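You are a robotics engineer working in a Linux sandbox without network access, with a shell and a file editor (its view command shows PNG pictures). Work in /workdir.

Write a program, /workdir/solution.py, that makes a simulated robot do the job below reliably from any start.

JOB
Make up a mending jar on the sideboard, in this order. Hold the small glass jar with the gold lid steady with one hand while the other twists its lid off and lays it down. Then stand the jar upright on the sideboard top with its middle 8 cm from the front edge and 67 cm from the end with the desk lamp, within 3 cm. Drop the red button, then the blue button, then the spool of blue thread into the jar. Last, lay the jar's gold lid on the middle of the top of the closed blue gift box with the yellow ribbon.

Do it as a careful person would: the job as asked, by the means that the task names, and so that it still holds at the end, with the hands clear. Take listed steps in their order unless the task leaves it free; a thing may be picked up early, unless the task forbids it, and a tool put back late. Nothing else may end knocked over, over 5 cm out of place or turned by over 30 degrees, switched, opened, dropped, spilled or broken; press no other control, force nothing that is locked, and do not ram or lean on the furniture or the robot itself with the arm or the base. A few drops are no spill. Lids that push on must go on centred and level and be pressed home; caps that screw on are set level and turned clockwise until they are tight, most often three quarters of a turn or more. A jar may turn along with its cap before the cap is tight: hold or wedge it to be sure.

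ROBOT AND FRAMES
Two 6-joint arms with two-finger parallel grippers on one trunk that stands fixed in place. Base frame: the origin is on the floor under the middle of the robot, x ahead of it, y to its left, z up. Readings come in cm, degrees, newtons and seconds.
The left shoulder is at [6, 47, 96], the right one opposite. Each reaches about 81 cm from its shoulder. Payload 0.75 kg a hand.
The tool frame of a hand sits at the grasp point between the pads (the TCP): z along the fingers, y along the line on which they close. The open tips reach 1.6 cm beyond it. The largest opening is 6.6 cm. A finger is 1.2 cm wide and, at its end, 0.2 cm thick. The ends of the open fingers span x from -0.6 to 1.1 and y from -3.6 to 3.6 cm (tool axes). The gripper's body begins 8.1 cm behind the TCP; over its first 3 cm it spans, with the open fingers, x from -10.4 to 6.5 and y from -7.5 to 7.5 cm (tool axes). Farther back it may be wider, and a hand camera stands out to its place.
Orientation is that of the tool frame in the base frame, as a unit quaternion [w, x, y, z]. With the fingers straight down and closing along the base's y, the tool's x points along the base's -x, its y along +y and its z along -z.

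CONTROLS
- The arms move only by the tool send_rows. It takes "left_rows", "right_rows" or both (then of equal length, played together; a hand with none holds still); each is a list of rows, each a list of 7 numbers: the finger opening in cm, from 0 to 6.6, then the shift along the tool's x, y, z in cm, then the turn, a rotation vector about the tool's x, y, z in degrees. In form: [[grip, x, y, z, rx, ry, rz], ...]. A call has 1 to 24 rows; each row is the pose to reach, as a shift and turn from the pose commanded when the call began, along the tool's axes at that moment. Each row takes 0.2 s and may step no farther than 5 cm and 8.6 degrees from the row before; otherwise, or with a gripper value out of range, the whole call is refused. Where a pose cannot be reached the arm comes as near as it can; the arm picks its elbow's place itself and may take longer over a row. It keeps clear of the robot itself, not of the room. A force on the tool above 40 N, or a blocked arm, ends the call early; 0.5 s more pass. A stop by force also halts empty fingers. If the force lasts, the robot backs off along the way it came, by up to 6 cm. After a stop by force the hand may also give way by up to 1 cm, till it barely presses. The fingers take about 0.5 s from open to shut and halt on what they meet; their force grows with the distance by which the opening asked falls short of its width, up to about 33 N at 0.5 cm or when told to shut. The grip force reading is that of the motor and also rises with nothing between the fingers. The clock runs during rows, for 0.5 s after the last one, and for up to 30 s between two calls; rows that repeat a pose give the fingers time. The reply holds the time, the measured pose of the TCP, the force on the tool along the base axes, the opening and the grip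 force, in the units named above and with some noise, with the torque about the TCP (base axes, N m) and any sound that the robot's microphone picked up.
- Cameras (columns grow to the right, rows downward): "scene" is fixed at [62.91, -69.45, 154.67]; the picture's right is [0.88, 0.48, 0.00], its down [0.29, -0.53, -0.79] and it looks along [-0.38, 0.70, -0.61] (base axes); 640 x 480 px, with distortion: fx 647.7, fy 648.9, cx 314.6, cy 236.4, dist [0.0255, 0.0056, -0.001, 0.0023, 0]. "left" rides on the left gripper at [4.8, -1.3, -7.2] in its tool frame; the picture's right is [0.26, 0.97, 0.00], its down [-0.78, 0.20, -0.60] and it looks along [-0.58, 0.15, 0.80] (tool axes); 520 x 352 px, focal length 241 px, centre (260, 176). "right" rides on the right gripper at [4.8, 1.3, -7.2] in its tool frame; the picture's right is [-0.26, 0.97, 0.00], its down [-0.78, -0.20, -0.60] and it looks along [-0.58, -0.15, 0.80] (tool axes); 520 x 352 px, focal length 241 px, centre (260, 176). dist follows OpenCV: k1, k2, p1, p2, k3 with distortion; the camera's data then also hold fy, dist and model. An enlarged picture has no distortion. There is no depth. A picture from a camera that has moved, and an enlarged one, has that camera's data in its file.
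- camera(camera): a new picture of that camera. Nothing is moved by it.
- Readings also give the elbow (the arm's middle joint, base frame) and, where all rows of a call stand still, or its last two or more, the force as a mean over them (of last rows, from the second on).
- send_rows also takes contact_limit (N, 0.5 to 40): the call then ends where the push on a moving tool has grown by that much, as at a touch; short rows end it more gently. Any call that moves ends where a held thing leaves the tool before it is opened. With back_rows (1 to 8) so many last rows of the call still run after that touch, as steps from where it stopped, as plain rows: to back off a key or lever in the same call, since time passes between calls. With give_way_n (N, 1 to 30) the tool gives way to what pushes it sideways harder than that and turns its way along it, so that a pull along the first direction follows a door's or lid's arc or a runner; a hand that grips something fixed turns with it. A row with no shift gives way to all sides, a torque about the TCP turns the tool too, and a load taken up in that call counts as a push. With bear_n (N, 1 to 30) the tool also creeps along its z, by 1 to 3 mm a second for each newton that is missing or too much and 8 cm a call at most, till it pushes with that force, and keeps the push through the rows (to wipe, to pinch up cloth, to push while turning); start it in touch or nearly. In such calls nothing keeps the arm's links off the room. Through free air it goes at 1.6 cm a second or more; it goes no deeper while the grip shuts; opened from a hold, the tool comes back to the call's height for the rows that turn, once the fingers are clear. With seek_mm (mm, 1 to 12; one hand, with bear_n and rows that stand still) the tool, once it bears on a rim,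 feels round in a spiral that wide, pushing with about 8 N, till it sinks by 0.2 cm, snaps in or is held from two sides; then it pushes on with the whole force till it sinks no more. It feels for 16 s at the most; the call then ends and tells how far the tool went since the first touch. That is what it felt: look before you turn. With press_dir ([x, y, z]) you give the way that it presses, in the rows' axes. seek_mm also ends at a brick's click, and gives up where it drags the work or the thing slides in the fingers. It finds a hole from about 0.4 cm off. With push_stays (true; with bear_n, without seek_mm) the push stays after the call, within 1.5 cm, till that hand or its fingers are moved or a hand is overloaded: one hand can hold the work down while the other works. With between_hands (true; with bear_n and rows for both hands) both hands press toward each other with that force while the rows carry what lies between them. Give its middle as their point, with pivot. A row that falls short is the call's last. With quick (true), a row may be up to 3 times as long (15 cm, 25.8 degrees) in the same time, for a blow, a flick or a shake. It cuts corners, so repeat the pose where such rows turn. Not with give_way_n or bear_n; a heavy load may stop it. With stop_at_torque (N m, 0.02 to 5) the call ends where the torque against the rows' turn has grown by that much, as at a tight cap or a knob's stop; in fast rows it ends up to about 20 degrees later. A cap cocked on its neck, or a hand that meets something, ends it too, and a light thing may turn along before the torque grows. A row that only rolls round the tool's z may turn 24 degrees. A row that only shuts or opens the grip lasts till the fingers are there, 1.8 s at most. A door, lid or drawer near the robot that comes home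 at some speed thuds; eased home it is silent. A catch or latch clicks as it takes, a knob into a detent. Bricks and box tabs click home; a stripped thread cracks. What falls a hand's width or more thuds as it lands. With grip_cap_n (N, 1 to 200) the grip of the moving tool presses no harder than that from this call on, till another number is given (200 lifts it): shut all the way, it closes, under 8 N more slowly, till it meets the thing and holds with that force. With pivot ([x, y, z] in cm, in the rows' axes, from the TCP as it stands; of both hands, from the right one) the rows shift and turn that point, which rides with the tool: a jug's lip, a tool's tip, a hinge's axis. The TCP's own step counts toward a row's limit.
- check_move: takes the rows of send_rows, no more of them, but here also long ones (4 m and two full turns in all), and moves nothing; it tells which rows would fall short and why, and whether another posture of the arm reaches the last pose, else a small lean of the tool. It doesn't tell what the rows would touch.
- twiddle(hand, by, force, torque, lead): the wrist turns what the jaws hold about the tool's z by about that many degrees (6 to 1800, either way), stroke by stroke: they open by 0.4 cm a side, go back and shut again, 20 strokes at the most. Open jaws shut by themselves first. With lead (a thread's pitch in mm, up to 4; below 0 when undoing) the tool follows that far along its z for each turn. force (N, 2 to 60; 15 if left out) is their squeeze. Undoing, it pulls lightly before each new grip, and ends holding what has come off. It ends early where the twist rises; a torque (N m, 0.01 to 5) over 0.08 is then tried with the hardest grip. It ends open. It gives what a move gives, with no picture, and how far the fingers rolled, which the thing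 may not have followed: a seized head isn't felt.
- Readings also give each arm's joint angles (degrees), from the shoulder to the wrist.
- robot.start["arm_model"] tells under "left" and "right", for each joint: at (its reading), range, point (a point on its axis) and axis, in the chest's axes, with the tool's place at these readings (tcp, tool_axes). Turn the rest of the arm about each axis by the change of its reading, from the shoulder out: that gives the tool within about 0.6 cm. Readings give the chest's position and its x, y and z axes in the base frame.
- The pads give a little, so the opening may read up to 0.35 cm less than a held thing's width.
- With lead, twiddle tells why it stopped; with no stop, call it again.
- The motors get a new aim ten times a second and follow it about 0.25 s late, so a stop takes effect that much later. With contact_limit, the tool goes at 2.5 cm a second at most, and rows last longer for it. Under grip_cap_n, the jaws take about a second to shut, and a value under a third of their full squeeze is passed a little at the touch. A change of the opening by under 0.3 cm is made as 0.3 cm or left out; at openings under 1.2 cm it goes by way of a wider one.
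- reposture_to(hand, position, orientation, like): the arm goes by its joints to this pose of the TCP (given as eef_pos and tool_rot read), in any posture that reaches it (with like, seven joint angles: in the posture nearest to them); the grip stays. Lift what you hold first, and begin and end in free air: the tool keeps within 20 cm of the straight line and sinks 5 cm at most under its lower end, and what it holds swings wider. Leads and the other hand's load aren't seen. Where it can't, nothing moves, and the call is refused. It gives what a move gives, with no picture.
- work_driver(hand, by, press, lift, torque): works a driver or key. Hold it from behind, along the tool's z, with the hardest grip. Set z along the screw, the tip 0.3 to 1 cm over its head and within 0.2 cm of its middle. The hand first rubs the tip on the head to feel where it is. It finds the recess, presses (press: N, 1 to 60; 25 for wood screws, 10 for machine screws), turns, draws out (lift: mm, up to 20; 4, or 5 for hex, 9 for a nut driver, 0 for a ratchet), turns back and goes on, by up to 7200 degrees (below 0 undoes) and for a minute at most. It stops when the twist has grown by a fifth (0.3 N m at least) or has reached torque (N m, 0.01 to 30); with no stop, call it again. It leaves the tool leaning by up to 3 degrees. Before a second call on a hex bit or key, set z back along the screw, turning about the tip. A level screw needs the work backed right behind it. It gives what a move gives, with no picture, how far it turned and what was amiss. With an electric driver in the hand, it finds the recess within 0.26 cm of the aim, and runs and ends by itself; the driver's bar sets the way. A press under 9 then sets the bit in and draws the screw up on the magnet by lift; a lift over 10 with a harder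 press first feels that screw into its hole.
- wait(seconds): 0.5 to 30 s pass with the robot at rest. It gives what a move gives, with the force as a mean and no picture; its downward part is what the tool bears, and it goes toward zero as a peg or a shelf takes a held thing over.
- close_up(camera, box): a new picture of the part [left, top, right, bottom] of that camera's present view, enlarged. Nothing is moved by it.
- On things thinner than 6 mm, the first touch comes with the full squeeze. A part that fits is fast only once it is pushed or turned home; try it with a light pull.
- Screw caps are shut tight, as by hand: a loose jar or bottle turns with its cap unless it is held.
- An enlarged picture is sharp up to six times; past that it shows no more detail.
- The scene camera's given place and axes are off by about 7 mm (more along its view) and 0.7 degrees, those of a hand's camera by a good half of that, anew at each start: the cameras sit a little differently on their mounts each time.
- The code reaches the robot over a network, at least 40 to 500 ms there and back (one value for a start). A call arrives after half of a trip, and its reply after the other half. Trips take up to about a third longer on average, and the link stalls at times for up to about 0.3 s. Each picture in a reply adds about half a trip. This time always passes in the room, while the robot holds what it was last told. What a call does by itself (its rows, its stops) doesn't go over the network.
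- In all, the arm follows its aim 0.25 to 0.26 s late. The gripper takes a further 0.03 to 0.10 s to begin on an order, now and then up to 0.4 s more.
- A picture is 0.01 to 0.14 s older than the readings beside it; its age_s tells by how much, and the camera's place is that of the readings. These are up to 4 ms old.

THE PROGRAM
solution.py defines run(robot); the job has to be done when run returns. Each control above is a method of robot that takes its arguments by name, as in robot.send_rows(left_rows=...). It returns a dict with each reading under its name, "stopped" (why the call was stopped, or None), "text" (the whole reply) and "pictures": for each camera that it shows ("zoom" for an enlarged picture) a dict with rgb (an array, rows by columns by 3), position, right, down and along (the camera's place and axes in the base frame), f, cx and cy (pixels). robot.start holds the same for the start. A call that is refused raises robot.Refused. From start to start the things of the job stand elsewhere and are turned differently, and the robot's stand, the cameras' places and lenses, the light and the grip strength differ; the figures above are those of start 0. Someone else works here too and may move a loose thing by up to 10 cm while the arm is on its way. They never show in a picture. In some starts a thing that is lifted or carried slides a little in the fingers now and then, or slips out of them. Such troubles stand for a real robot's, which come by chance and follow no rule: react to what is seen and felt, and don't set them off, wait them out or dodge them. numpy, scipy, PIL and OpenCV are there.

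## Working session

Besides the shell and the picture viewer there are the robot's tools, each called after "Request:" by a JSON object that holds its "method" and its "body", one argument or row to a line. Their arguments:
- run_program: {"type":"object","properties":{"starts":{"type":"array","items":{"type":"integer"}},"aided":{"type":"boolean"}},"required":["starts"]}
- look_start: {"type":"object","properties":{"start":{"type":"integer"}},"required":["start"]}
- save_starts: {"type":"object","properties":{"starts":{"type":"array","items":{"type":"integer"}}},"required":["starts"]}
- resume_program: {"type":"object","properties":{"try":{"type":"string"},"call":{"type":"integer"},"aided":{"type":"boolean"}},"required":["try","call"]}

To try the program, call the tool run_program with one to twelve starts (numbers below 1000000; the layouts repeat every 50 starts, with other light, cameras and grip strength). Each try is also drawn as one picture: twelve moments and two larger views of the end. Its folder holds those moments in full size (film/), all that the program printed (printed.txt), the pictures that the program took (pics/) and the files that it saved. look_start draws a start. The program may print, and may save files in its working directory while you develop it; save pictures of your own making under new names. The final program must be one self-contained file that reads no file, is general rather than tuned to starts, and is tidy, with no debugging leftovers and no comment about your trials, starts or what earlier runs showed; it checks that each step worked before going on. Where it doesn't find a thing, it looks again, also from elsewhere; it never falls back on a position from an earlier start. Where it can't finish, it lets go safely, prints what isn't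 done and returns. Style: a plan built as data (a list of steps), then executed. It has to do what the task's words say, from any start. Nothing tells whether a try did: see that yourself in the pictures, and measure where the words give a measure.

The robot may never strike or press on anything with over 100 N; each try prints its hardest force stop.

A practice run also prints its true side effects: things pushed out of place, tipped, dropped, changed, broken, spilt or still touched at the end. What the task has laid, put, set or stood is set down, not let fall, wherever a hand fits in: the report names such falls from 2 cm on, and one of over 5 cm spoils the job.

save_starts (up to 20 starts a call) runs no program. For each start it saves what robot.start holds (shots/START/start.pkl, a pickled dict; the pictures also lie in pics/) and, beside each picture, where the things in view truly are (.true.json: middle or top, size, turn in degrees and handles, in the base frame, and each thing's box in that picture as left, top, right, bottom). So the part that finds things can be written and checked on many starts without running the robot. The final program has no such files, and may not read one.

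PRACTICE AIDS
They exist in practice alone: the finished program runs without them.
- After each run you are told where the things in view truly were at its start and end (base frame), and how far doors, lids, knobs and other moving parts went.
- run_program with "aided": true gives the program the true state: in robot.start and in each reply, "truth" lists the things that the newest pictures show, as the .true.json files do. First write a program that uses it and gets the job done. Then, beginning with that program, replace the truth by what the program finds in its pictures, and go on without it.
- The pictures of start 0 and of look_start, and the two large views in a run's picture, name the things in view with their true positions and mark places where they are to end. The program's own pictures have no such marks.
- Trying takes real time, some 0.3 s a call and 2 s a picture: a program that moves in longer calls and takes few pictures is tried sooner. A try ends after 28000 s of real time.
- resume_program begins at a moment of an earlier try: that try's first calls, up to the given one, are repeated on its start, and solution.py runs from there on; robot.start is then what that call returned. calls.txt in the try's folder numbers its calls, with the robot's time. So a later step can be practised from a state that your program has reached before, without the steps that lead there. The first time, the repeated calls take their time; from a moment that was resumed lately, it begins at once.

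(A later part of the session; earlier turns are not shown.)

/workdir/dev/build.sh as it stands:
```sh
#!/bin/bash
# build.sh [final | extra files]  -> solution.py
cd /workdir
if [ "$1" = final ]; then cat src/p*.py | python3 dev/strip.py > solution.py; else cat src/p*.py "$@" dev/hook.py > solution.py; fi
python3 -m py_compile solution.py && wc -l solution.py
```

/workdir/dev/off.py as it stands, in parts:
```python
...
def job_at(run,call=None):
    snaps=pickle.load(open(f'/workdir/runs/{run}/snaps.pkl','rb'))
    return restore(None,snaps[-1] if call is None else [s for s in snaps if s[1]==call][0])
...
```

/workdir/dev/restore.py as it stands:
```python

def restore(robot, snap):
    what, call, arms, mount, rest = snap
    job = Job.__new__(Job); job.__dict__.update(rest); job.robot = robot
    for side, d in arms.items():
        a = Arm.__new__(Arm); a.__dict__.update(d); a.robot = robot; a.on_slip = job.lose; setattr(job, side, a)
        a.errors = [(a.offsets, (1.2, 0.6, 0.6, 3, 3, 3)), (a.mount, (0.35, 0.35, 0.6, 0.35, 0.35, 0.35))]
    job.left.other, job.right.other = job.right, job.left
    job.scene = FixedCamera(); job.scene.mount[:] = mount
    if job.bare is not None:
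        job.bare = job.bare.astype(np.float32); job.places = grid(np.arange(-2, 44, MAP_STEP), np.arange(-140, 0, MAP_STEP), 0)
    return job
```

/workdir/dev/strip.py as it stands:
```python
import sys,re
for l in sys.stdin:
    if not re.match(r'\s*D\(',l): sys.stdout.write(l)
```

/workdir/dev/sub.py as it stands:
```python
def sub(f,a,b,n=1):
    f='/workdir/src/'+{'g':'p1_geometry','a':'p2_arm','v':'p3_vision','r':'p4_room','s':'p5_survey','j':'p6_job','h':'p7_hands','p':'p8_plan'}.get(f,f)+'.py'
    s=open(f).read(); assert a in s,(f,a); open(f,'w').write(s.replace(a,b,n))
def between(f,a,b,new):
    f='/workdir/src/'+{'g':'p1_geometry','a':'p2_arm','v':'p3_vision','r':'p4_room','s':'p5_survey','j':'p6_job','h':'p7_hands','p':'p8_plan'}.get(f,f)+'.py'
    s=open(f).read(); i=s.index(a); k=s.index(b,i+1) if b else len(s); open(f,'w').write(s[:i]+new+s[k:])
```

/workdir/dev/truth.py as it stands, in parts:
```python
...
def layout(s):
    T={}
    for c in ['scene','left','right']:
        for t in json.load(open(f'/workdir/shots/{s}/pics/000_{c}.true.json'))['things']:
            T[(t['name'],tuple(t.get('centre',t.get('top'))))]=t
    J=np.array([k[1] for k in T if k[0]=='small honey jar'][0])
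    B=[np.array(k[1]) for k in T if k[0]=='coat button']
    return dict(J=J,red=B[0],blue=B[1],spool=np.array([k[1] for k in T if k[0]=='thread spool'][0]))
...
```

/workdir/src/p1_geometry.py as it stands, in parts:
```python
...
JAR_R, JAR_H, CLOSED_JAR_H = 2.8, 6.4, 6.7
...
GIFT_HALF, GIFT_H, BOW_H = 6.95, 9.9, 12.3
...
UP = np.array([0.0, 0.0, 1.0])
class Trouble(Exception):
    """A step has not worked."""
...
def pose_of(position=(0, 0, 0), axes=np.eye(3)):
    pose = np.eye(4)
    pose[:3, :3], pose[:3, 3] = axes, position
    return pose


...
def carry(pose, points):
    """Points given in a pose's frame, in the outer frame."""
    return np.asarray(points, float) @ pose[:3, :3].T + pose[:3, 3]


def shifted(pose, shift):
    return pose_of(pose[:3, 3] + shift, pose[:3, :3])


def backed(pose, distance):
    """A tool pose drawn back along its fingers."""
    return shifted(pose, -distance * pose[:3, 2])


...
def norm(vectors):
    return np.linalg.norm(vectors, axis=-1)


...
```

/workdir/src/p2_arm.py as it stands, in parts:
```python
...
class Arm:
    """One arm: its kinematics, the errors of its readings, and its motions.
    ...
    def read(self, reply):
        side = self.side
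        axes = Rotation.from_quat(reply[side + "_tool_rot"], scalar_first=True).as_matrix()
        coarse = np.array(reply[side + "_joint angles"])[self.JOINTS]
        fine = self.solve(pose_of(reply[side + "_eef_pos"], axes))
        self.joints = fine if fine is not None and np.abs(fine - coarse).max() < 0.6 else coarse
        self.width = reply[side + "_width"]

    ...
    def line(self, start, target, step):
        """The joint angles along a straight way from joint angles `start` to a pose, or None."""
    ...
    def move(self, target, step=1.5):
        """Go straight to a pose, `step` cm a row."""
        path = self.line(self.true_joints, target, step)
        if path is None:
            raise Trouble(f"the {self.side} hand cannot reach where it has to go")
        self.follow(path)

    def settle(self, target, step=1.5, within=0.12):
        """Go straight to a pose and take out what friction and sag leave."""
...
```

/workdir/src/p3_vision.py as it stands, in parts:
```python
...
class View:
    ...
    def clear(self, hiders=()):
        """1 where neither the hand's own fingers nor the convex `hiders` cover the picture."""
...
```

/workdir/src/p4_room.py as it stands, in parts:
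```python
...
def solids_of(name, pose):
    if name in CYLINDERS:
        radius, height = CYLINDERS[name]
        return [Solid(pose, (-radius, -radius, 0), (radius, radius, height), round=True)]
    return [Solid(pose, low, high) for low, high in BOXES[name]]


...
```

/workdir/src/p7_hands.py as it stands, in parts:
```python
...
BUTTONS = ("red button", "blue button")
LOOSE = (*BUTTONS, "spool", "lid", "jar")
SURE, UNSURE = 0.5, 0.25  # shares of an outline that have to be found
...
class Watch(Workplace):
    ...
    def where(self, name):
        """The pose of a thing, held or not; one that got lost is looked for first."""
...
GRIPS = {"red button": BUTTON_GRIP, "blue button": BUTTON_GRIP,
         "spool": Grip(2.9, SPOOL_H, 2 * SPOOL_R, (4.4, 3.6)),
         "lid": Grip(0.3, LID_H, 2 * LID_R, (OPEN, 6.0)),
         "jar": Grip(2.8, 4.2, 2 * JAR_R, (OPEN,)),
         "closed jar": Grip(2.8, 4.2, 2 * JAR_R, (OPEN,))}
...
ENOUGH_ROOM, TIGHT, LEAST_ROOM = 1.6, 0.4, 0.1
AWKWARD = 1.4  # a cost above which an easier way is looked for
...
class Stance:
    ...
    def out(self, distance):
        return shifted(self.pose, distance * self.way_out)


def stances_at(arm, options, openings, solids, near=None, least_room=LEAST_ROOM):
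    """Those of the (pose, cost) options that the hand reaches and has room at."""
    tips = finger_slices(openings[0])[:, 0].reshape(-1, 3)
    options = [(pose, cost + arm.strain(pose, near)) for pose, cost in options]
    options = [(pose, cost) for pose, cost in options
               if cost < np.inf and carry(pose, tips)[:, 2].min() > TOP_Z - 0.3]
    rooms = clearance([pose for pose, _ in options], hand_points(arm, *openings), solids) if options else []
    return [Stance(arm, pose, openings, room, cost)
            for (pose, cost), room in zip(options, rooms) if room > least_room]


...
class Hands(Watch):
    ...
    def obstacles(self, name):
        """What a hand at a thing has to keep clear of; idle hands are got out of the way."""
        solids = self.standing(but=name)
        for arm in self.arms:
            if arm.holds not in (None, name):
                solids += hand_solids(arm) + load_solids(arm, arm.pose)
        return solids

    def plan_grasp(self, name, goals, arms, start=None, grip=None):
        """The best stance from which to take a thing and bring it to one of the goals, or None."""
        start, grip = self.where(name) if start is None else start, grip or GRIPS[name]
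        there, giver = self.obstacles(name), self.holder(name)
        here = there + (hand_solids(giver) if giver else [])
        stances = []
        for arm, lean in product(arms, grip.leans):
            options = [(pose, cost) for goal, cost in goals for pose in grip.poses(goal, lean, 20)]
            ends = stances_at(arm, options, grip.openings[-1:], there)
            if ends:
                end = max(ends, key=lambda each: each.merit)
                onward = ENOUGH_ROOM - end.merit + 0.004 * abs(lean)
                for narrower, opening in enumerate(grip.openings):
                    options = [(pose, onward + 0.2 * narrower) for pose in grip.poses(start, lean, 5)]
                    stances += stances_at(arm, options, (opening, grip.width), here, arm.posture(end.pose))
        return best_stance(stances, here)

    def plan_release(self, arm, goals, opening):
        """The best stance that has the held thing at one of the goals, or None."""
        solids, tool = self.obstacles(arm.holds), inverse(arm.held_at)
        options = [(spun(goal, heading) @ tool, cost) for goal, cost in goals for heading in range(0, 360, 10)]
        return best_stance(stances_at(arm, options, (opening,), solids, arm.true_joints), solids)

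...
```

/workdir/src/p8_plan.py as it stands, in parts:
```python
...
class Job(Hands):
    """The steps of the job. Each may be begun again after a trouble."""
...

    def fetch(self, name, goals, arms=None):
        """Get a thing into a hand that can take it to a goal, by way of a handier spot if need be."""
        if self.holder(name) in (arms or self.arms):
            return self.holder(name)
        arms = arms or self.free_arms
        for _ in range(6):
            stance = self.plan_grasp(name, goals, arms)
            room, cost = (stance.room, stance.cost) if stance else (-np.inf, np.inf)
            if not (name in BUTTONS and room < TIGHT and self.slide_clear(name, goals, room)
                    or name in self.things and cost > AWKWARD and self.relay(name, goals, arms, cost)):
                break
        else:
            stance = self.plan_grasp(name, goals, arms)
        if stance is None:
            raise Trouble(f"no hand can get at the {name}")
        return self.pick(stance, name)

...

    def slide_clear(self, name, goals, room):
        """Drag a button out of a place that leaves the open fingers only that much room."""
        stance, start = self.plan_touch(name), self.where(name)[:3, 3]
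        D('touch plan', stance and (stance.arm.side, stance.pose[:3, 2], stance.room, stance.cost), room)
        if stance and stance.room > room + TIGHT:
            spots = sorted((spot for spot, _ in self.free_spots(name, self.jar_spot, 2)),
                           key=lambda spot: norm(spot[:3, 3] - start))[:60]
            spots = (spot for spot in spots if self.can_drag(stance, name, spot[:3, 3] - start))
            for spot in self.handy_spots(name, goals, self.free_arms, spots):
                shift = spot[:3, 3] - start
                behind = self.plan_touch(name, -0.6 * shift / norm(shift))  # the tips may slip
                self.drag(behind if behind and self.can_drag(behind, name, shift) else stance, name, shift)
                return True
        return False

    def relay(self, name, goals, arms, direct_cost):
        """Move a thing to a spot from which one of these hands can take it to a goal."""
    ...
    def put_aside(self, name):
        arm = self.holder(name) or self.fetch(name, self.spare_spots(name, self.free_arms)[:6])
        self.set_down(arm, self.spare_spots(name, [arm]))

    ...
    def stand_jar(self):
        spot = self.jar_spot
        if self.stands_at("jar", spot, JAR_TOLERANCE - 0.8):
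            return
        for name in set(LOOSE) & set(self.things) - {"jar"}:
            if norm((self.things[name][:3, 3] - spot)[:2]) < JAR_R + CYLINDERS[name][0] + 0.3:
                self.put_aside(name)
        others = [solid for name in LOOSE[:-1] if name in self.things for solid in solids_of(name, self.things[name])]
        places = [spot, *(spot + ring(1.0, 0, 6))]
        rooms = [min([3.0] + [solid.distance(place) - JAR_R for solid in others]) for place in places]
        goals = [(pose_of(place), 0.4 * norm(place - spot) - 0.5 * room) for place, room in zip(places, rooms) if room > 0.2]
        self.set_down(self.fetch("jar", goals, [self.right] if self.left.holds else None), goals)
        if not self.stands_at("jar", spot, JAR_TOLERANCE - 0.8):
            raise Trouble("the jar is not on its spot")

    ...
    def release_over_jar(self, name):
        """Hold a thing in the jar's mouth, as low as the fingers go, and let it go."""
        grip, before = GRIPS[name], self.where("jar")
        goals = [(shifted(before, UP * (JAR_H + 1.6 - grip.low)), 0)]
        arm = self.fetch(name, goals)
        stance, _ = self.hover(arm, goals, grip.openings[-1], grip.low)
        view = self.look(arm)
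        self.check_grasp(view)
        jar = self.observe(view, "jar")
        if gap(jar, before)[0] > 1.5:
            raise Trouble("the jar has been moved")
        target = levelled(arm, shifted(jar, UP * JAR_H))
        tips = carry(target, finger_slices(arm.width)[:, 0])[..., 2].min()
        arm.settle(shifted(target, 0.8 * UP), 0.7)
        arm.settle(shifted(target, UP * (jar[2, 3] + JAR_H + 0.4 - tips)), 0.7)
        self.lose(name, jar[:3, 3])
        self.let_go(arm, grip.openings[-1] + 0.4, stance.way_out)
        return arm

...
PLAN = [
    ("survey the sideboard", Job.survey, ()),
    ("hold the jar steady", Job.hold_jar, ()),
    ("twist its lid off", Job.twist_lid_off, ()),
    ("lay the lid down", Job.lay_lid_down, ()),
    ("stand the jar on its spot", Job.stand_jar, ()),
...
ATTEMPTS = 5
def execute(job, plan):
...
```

View /workdir/pics/m.png

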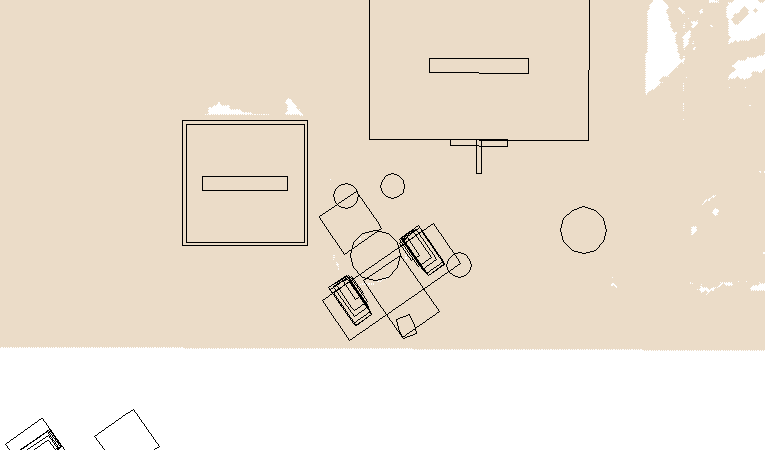

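```bash
cd /workdir && cat dev/truth.py; cat > /tmp/a.py <<'E'
exec(open('/workdir/dev/off.py').read())
im=np.full((400,460,3),255,np.uint8);k=10
px=lambda p:(int((10-p[1])*k),int((18-p[0])*k))
cv2.rectangle(im,px((-7,-7)),px((7,7)),(0,0,0));cv2.rectangle(im,px((4.8,-38)),px((21,-13.7)),(0,0,0));cv2.circle(im,px((-8,-14)),28,(0,0,0));cv2.line(im,px((-16.2,10)),px((-16.2,-40)),(0,0,0));cv2.line(im,px((1,-26)),px((4.8,-26)),(0,0,0))
for c in ((-9,-29),(-11,-33),(-9,-37)): cv2.circle(im,px(c),12,(150,150,150))
for s in range(30):
    try: L=layout(s)
    except Exception as e: continue
    print(s,L)
    break
E
python3 /tmp/a.py
```

```text
import json,pickle,numpy as np
def layout(s):
    T={}
    for c in ['scene','left','right']:
        for t in json.load(open(f'/workdir/shots/{s}/pics/000_{c}.true.json'))['things']:
            T[(t['name'],tuple(t.get('centre',t.get('top'))))]=t
    J=np.array([k[1] for k in T if k[0]=='small honey jar'][0])
    B=[np.array(k[1]) for k in T if k[0]=='coat button']
    return dict(J=J,red=B[0],blue=B[1],spool=np.array([k[1] for k in T if k[0]=='thread spool'][0]))
STARTS=[s for s in range(30) if s!=18]
0 {'J': array([50. , 13. , 95.5]), 'red': array([35.6, -0.2, 80.2]), 'blue': array([41.6, -7.3, 80.2]), 'spool': array([ 45.6, -16.4,  82.1])}
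```

```bash
cd /workdir && cat > /tmp/a.py <<'E'
exec(open('/workdir/dev/off.py').read())
im=np.full((480,800,3),255,np.uint8);k=14
px=lambda p:(int((12-p[1])*k),int((15-p[0])*k))
cv2.rectangle(im,px((-7,-7)),px((7,7)),(0,0,0));cv2.rectangle(im,px((4.8,-38)),px((21,-13.7)),(0,0,0));cv2.circle(im,px((-8,-14)),39,(0,0,0));cv2.line(im,px((-16.2,10)),px((-16.2,-40)),(0,0,0));cv2.line(im,px((1,-26)),px((4.8,-26)),(0,0,0))
for c in ((-9,-29),(-11,-33),(-9,-37)): cv2.circle(im,px(c),16,(150,150,150))
from collections import Counter
C=Counter()
for s in STARTS:
    L=layout(s);C[tuple(L['J'][:2])]+=1
    for n,c in (('red',(0,0,255)),('blue',(255,0,0)),('spool',(0,160,0))):
        p=L[n]-L['J'];cv2.circle(im,px(p),5,c,-1);cv2.putText(im,str(s),(px(p)[0]+5,px(p)[1]),0,0.35,c)
    P=np.array([L[n][:2] for n in ('red','blue','spool')]);C['min']=min(C.get('min',99),min(norm(P[i]-P[j]) for i in range(3) for j in range(i)))
print(C)
cv2.imwrite('pics/m.png',im)
E
python3 /tmp/a.py
```

```text
Counter({(np.float64(50.0), np.float64(13.0)): 7, (np.float64(45.0), np.float64(13.0)): 6, 'min': np.float64(5.315072906367325), (np.float64(45.0), np.float64(8.0)): 4, (np.float64(40.0), np.float64(18.0)): 4, (np.float64(40.0), np.float64(13.0)): 2, (np.float64(50.0), np.float64(18.0)): 2, (np.float64(45.0), np.float64(3.0)): 1, (np.float64(40.0), np.float64(8.0)): 1, (np.float64(45.0), np.float64(18.0)): 1, (np.float64(50.0), np.float64(8.0)): 1})
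```

View /workdir/pics/m.png

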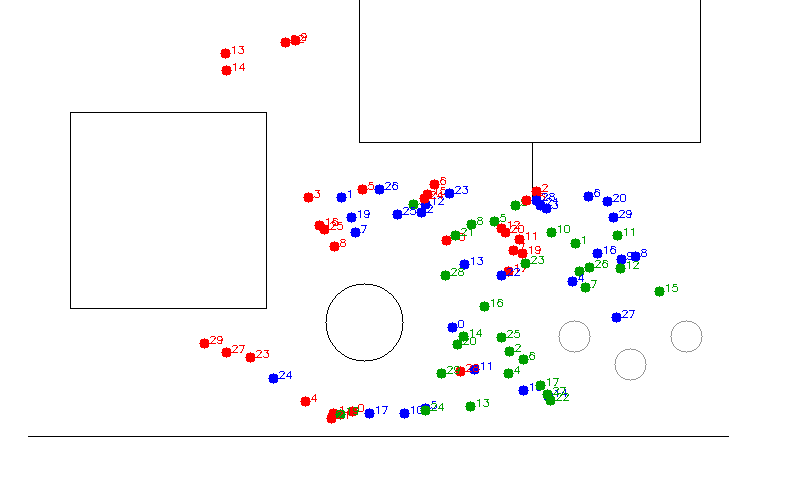

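```bash
cd /workdir && cat > /tmp/e.py <<'E'
import sys; sys.path.insert(0,'/workdir/dev')
from sub import *
sub('h','''    def plan_grasp(self, name, goals, arms, start=None, grip=None):''','''    def plan_grasp(self, name, goals, arms, start=None, grip=None, foreseen=()):''')
sub('h','there, giver = self.obstacles(name), self.holder(name)','there, giver = [*self.obstacles(name), *foreseen], self.holder(name)')
between('p','    def fetch(self','    def slide_clear(','''    def over_jar(self, name, jar):
        """The goal from which a thing is let into a jar."""
        return [(shifted(jar, UP * (JAR_H + 1.6 - GRIPS[name].low)), 0)]

    def plan_ahead(self, name, goals, arms, start=None):
        """The best stance from which to take a thing while the jar stands on its spot, or None."""
        jar = [] if "jar" in name else solids_of("jar", pose_of(self.jar_spot))
        return self.plan_grasp(name, goals, arms, start, foreseen=jar)

    def free_small_things(self):
        """Move those of the small things that the jar would shut in once it stands on its spot."""
        for arm in self.arms:
            if arm.holds:
                self.put_aside(arm.holds)
        for name in SMALL_THINGS:
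            goals = self.over_jar(name, pose_of(self.jar_spot))
            later = room_of(self.plan_ahead(name, goals, self.arms))
            D('ahead', name, round(later, 2))
            if later < 1.5 * TIGHT and room_of(self.plan_grasp(name, goals, self.arms)) > later + TIGHT:
                self.relay(name, goals, self.arms, np.inf)

    def fetch(self, name, goals, arms=None):
        """Get a thing into a hand that can take it to a goal, by way of a handier spot if need be."""
        holder = self.holder(name)
        if holder in (arms or self.arms):
            if self.plan_release(holder, goals, GRIPS[name].openings[-1]):
                return holder
            self.put_aside(name)
        arms = arms or self.free_arms
        for moves_left in range(6, -1, -1):
            stance = self.plan_grasp(name, goals, arms)
            room, cost = room_of(stance), stance.cost if stance else np.inf
            if not moves_left or not (
                    name in BUTTONS and room < TIGHT and self.slide_clear(name, goals, room)
                    or name in self.things and cost > AWKWARD and self.relay(name, goals, arms, cost)):
                break
        if stance is None:
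            raise Trouble(f"no hand can get at the {name}")
        return self.pick(stance, name)

    def handy_spots(self, name, goals, arms, spots):
        """Those of the spots from which one of these hands easily takes a thing to a goal."""
        for spot in islice(spots, 15):
            onward = self.plan_ahead(name, goals, arms, spot)
            if room_of(onward) > 2 * TIGHT and onward.cost < AWKWARD:
                yield spot

''')
sub('h','''def stances_at(''','''def room_of(stance):
    return stance.room if stance else -np.inf


def stances_at(''')
sub('h','''LOOSE = (*BUTTONS, "spool", "lid", "jar")''','''SMALL_THINGS = (*BUTTONS, "spool")''')
sub('p','''        for name in set(LOOSE) & set(self.things) - {"jar"}:
''','''        loose = [name for name in (*SMALL_THINGS, "lid") if name in self.things]
        for name in loose:
''')
sub('p','for name in LOOSE[:-1] if name in self.things for solid','for name in loose for solid')
sub('p','''        goals = [(shifted(before, UP * (JAR_H + 1.6 - grip.low)), 0)]
''','''        goals = self.over_jar(name, before)
''')
sub('p','''    ("hold the jar steady",''','''    ("see that the small things can be got at", Job.free_small_things, ()),
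    ("hold the jar steady",''')
E
python3 /tmp/e.py && cat > dev/mc.py <<'E'
# kinematic mock: python3 dev/mc.py first last  (random layouts)
exec(open('/workdir/dev/off.py').read())
import copy,io,contextlib
LINES=[]
def D(*a): LINES.append(a)
BASE=job_at('024_start70',42);BJ=BASE.things['gift box'][:3,3].copy()
SEEN=[layout(s) for s in STARTS]
def send(s,aims):
    s.aim=aims[-1];s.joints=s.aim-s.trail*s.STICTION-s.offsets;s.ncalls+=1
    if not s.holds: s.width=s.grip
def set_grip(s,o):
    s.grip=o;s.width=s.next_width if o==0 and s.next_width else o;s.next_width=0;return s.width
Arm.send=send;Arm.set_grip=set_grip;Arm.touch_down=lambda s,t:s.settle(t);Arm.next_width=0;Arm.ncalls=0
class Mock(Job):
    def look(s,o): return None
    def observe(s,v,n): return s.where(n)
    def notice_moves(s,*v): return []
    def check_grasp(s,v): pass
    def shows_in_jar(s,v,n): return True
    def survey(s): pass
    def close_in(s,st,n):
        r=Job.close_in(s,st,n);st.arm.next_width=st.openings[-1] if len(st.openings)>1 else 5.1*(st.openings[0]>0);return r
    def try_lid(s): s.right.move(backed(s.right.pose,1.8))
    def pick(s,st,n): s.notes.append(f'{n[:4]}:{st.arm.side[0]}{st.room:.1f}');return Job.pick(s,st,n)
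    def drag(s,st,n,sh): s.notes.append(f'DRAG:{st.arm.side[0]}{st.room:.1f}');return Job.drag(s,st,n,sh)
def make(J,rel):
    job=copy.deepcopy(BASE);job.__class__=Mock;job.notes=[]
    class RB: Refused=KeyboardInterrupt;log=[]
    job.robot=RB
    for a in job.arms:
        a.offsets[:]=0;a.aim=a.joints.copy();a.trail=np.zeros(6)
    J=np.r_[J[:2],80.]
    job.things={'gift box':pose_of(J),'closed jar':pose_of(J+BOW_H*UP),'corner':pose_of(J+(-16.1,52.7,0)),'cash box':pose_of(J+(13.1,-26,0)),'till':pose_of(J+(3,-65,0))}
    for n,p in zip(SMALL_THINGS,rel): job.things[n]=pose_of(J+(*p[:2],0))
    P=carry(job.things['corner'],job.places)-J;b=np.ones(P.shape[:2],np.float32)
    for c in ((-9,-29),(-11,-33),(-9,-37),(-11,-41)): b[norm(P[...,:2]-c)<1.3]=0
    b[(P[...,0]>17)|(P[...,0]<-16)]=0;job.bare=b
    return job
def draw_layout(seed):
    g=np.random.default_rng(seed)
    while True:
        L=SEEN[g.integers(len(SEEN))];J=L['J'];rel=[]
        for k,n in enumerate(('red','blue','spool')):
            M=SEEN[g.integers(len(SEEN))];p=(M[n]-M['J'])[:2]
            if p[0]>5: J=M['J']
            rel.append(p+g.normal(size=2)*1.5)
        box=lambda p,lo,hi:norm(np.maximum(np.maximum(np.array(lo)-p,p-hi),0))
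        if all(norm(rel[i]-rel[j])>5 for i in range(3) for j in range(i)) and all(box(p,(-7,-7),(7,7))>2.5 and box(p,(4.8,-38),(21,-13.7))>2.9+(k==2) and (k<2 or box(p,(1,-26),(5,-26))>1.8) and norm(p-(-8,-14))>4.6 and p[0]>-15 and min(norm(p-c) for c in ((-9,-29),(-11,-33),(-9,-37)))>3 for k,p in enumerate(rel)): return J,rel
def trial(J,rel,tag=''):
    job=make(J,rel);t=time.time();out=io.StringIO();LINES.clear()
    global ATTEMPTS;ATTEMPTS=2
    with contextlib.redirect_stdout(out): execute(job,PLAN)
    msg=list(dict.fromkeys(l for l in out.getvalue().split('\n') if l and not l.startswith('Not done')))
    print(tag,'FAIL' if 'Not done' in out.getvalue() else 'ok',J[:2].astype(int),np.round(rel,1).tolist(),' '.join(job.notes),f'{time.time()-t:.0f}s',*msg,flush=True)
    return job
if __name__=='__main__' and len(sys.argv)>2:
    for seed in range(int(sys.argv[1]),int(sys.argv[2])): trial(*draw_layout(seed),seed)
E
cat > /tmp/a.py <<'E'
exec(open('/workdir/dev/mc.py').read())
for s in (25,19,3):
    L=layout(s);trial(L['J'],[(L[n]-L['J'])[:2] for n in ('red','blue','spool')],s)
E
OMP_NUM_THREADS=1 python3 /tmp/a.py
```

```text
Traceback (most recent call last):
  File "/tmp/a.py", line 3, in <module>
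    L=layout(s);trial(L['J'],[(L[n]-L['J'])[:2] for n in ('red','blue','spool')],s)
                ~~~~~^^^^^^^^^^^^^^^^^^^^^^^^^^^^^^^^^^^^^^^^^^^^^^^^^^^^^^^^^^^^^^
  File "<string>", line 52, in trial
  File "/workdir/src/p8_plan.py", line 322, in execute
    step(job, *arguments)
    ~~~~^^^^^^^^^^^^^^^^^
  File "/workdir/src/p8_plan.py", line 40, in survey
    views, middle = self.look_round()
                    ~~~~~~~~~~~~~~~^^
  File "/workdir/src/p6_job.py", line 129, in look_round
    views = [View(self.robot.start["pictures"][name], owner)
                  ^^^^^^^^^^^^^^^^
AttributeError: type object 'RB' has no attribute 'start'
```

```bash
cd /workdir && sed -i 's/execute(job,PLAN)/execute(job,PLAN[1:])/' dev/mc.py && export OMP_NUM_THREADS=1 && python3 /tmp/a.py
```

```text
25 ok [50 13] [[-1.4, -11.2], [-0.3, -16.4], [-9.1, -23.8]] red :r1.6 clos:l1.8 jar:r1.2 red :l1.6 blue:r0.7 spoo:r4.7 lid:r1.7 lid:l1.8 23s
19 ok [50 13] [[-3.1, -25.3], [-0.5, -13.1], [-14.6, -12.3]] blue:r1.8 clos:l1.8 jar:r1.2 red :r1.7 blue:r3.9 spoo:l1.8 lid:r2.1 lid:l1.8 28s
3 ok [50 13] [[0.9, -10.0], [0.1, -27.0], [0.4, -17.5]] clos:l1.8 jar:r1.2 red :r0.4 blue:r1.5 spoo:r1.6 lid:r2.0 lid:l1.8 18s
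```

```bash
cd /workdir && export OMP_NUM_THREADS=1 && (nohup python3 dev/mc.py 0 60 > /tmp/mc0.txt 2>&1 &) ; (nohup python3 dev/mc.py 60 120 > /tmp/mc1.txt 2>&1 &) ; dev/build.sh
```

```text
1925 solution.py
```

Request:
{"method": "run_program", "body": {
  "starts": [79,75],
  "aided": true
}}

```text
start 79: the program ran to its end; ended at 432 s after 262 calls; force stops 0; side effects: none; picture: runs/026_start79/film.png
truly, at the start (base frame, cm): small honey jar middle [45.0, 8.0, 95.5], turned -90.0 degrees; sideboard top top [49.8, -9.0, 80.0], turned -90.0 degrees; coat button middle [35.5, 5.4, 80.2], turned -12.0 degrees; jar small top [45.0, 8.0, 92.7], turned -90.0 degrees; coat button middle [44.5, -23.8, 80.2], turned 39.0 degrees; thread spool middle [33.3, -11.5, 82.1], turned 3.0 degrees; small honey jar lid middle [45.0, 8.0, 98.2], turned -90.0 degrees; gift box lid middle [45.0, 8.0, 89.7], turned -90.0 degrees; twenty pence till key middle [41.0, -45.8, 93.4], slid to -0.0 (shut 0.0, open 0.4); fifty pence till key middle [41.0, -51.4, 93.4], slid to -0.0 (shut 0.0, open 0.4); one pound fifty till key middle [41.0, -57.0, 93.4], slid to -0.0 (shut 0.0, open 0.4); clear till key middle [41.0, -62.6, 93.4], slid to -0.0 (shut 0.0, open 0.4); cash till key middle [41.0, -68.2, 93.4], slid to -0.0 (shut 0.0, open 0.4); shop till middle [48.0, -57.0, 90.2], turned -90.0 degrees; till drawer middle [42.6, -57.0, 83.2], slid to 0.0 (shut 0.0, open 15.0); coin middle [34.0, -33.0, 80.1], turned -90.0 degrees
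truly, at the end (base frame, cm): small honey jar middle [37.3, -5.2, 83.2], turned -110.0 degrees; sideboard top top [49.8, -9.0, 80.0], turned -90.0 degrees; coat button middle [37.2, -5.4, 80.6], turned -52.0 degrees; jar small top [37.3, -5.2, 80.4], turned -110.0 degrees; coat button middle [38.1, -5.3, 81.1], turned 52.0 degrees; thread spool middle [37.7, -5.2, 83.5], turned -19.0 degrees; small honey jar lid middle [45.1, 8.1, 92.9], turned 136.0 degrees; gift box lid middle [45.1, 8.0, 89.7], turned -90.0 degrees; twenty pence till key middle [41.0, -45.8, 93.4], slid to -0.0 (shut 0.0, open 0.4); fifty pence till key middle [41.0, -51.4, 93.4], slid to -0.0 (shut 0.0, open 0.4); coin middle [34.0, -33.0, 80.1], turned -90.0 degrees; coin middle [34.0, -25.0, 80.1], turned -90.0 degrees; coin middle [36.0, -29.0, 80.1], turned -90.0 degrees; one pound fifty till key middle [41.0, -57.0, 93.4], slid to -0.0 (shut 0.0, open 0.4); coin middle [36.0, -21.0, 80.1], turned -90.0 degrees
truly, parts that move: twenty pence till key slides from 0 (shut) to 4 (open) mm: -0 at the start, -0 to -0 on the way, -0 at the end; fifty pence till key slides from 0 (shut) to 4 (open) mm: -0 at the start, -0 to -0 on the way, -0 at the end; one pound fifty till key slides from 0 (shut) to 4 (open) mm: -0 at the start, -0 to -0 on the way, -0 at the end; clear till key slides from 0 (shut) to 4 (open) mm: -0 at the start, -0 to -0 on the way, -0 at the end; cash till key slides from 0 (shut) to 4 (open) mm: -0 at the start, -0 to -0 on the way, -0 at the end; till drawer slides from 0 (shut) to 150 (open) mm: 0 at the start, 0 to 0 on the way, 0 at the end; desk lamp switch slides from 0 (shut) to 2 (open) mm: -0 at the start, -0 to -0 on the way, -0 at the end; cash box key turns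 from 0 (shut) to 90 (open) degrees: 0 at the start, 0 to 0 on the way, 0 at the end

start 75: the program ran to its end; ended at 523 s after 349 calls; force stops 0; side effects: none; picture: runs/026_start75/film.png
truly, at the start (base frame, cm): small honey jar middle [50.0, 13.0, 95.5], turned -90.0 degrees; sideboard top top [54.8, -4.0, 80.0], turned -90.0 degrees; coat button middle [48.6, 1.8, 80.2], turned 87.0 degrees; jar small top [50.0, 13.0, 92.7], turned -90.0 degrees; coat button middle [49.7, -3.4, 80.2], turned 51.0 degrees; thread spool middle [40.9, -10.8, 82.1], turned 18.0 degrees; small honey jar lid middle [50.0, 13.0, 98.2], turned -90.0 degrees; gift box lid middle [50.0, 13.0, 89.7], turned -90.0 degrees; fifty pence till key middle [46.0, -46.4, 93.4], slid to -0.0 (shut 0.0, open 0.4); one pound fifty till key middle [46.0, -52.0, 93.4], slid to -0.0 (shut 0.0, open 0.4); twenty pence till key middle [46.0, -40.8, 93.4], slid to -0.0 (shut 0.0, open 0.4); clear till key middle [46.0, -57.6, 93.4], slid to -0.0 (shut 0.0, open 0.4); cash till key middle [46.0, -63.2, 93.4], slid to -0.0 (shut 0.0, open 0.4); shop till middle [53.0, -52.0, 90.2], turned -90.0 degrees; till drawer middle [47.6, -52.0, 83.2], slid to 0.0 (shut 0.0, open 15.0); coin middle [39.0, -28.0, 80.1], turned -90.0 degrees
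truly, at the end (base frame, cm): small honey jar middle [42.0, -1.4, 83.2], turned -61.0 degrees; sideboard top top [54.8, -4.0, 80.0], turned -90.0 degrees; coat button middle [42.1, -1.4, 80.6], turned 67.0 degrees; jar small top [42.0, -1.4, 80.4], turned -61.0 degrees; coat button middle [41.9, -1.6, 81.1], turned 12.0 degrees; thread spool middle [42.4, -1.2, 83.5], turned 30.0 degrees; small honey jar lid middle [50.3, 12.6, 92.9], turned 59.0 degrees; gift box lid middle [50.1, 13.0, 89.7], turned -90.0 degrees; twenty pence till key middle [46.0, -40.8, 93.4], slid to -0.0 (shut 0.0, open 0.4); fifty pence till key middle [46.0, -46.4, 93.4], slid to -0.0 (shut 0.0, open 0.4); one pound fifty till key middle [46.0, -52.0, 93.4], slid to -0.0 (shut 0.0, open 0.4); coin middle [39.0, -28.0, 80.1], turned -90.0 degrees; coin middle [39.0, -20.0, 80.1], turned -90.0 degrees; coin middle [41.0, -24.0, 80.1], turned -90.0 degrees
truly, parts that move: fifty pence till key slides from 0 (shut) to 4 (open) mm: -0 at the start, -0 to -0 on the way, -0 at the end; one pound fifty till key slides from 0 (shut) to 4 (open) mm: -0 at the start, -0 to -0 on the way, -0 at the end; twenty pence till key slides from 0 (shut) to 4 (open) mm: -0 at the start, -0 to -0 on the way, -0 at the end; clear till key slides from 0 (shut) to 4 (open) mm: -0 at the start, -0 to -0 on the way, -0 at the end; cash till key slides from 0 (shut) to 4 (open) mm: -0 at the start, -0 to -0 on the way, -0 at the end; till drawer slides from 0 (shut) to 150 (open) mm: 0 at the start, 0 to 0 on the way, 0 at the end; desk lamp switch slides from 0 (shut) to 2 (open) mm: -0 at the start, -0 to -0 on the way, -0 at the end; cash box key turns from 0 (shut) to 90 (open) degrees: 0 at the start, 0 to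 0 on the way, 0 at the end
drop the blue button into the jar: the spool has been moved
```

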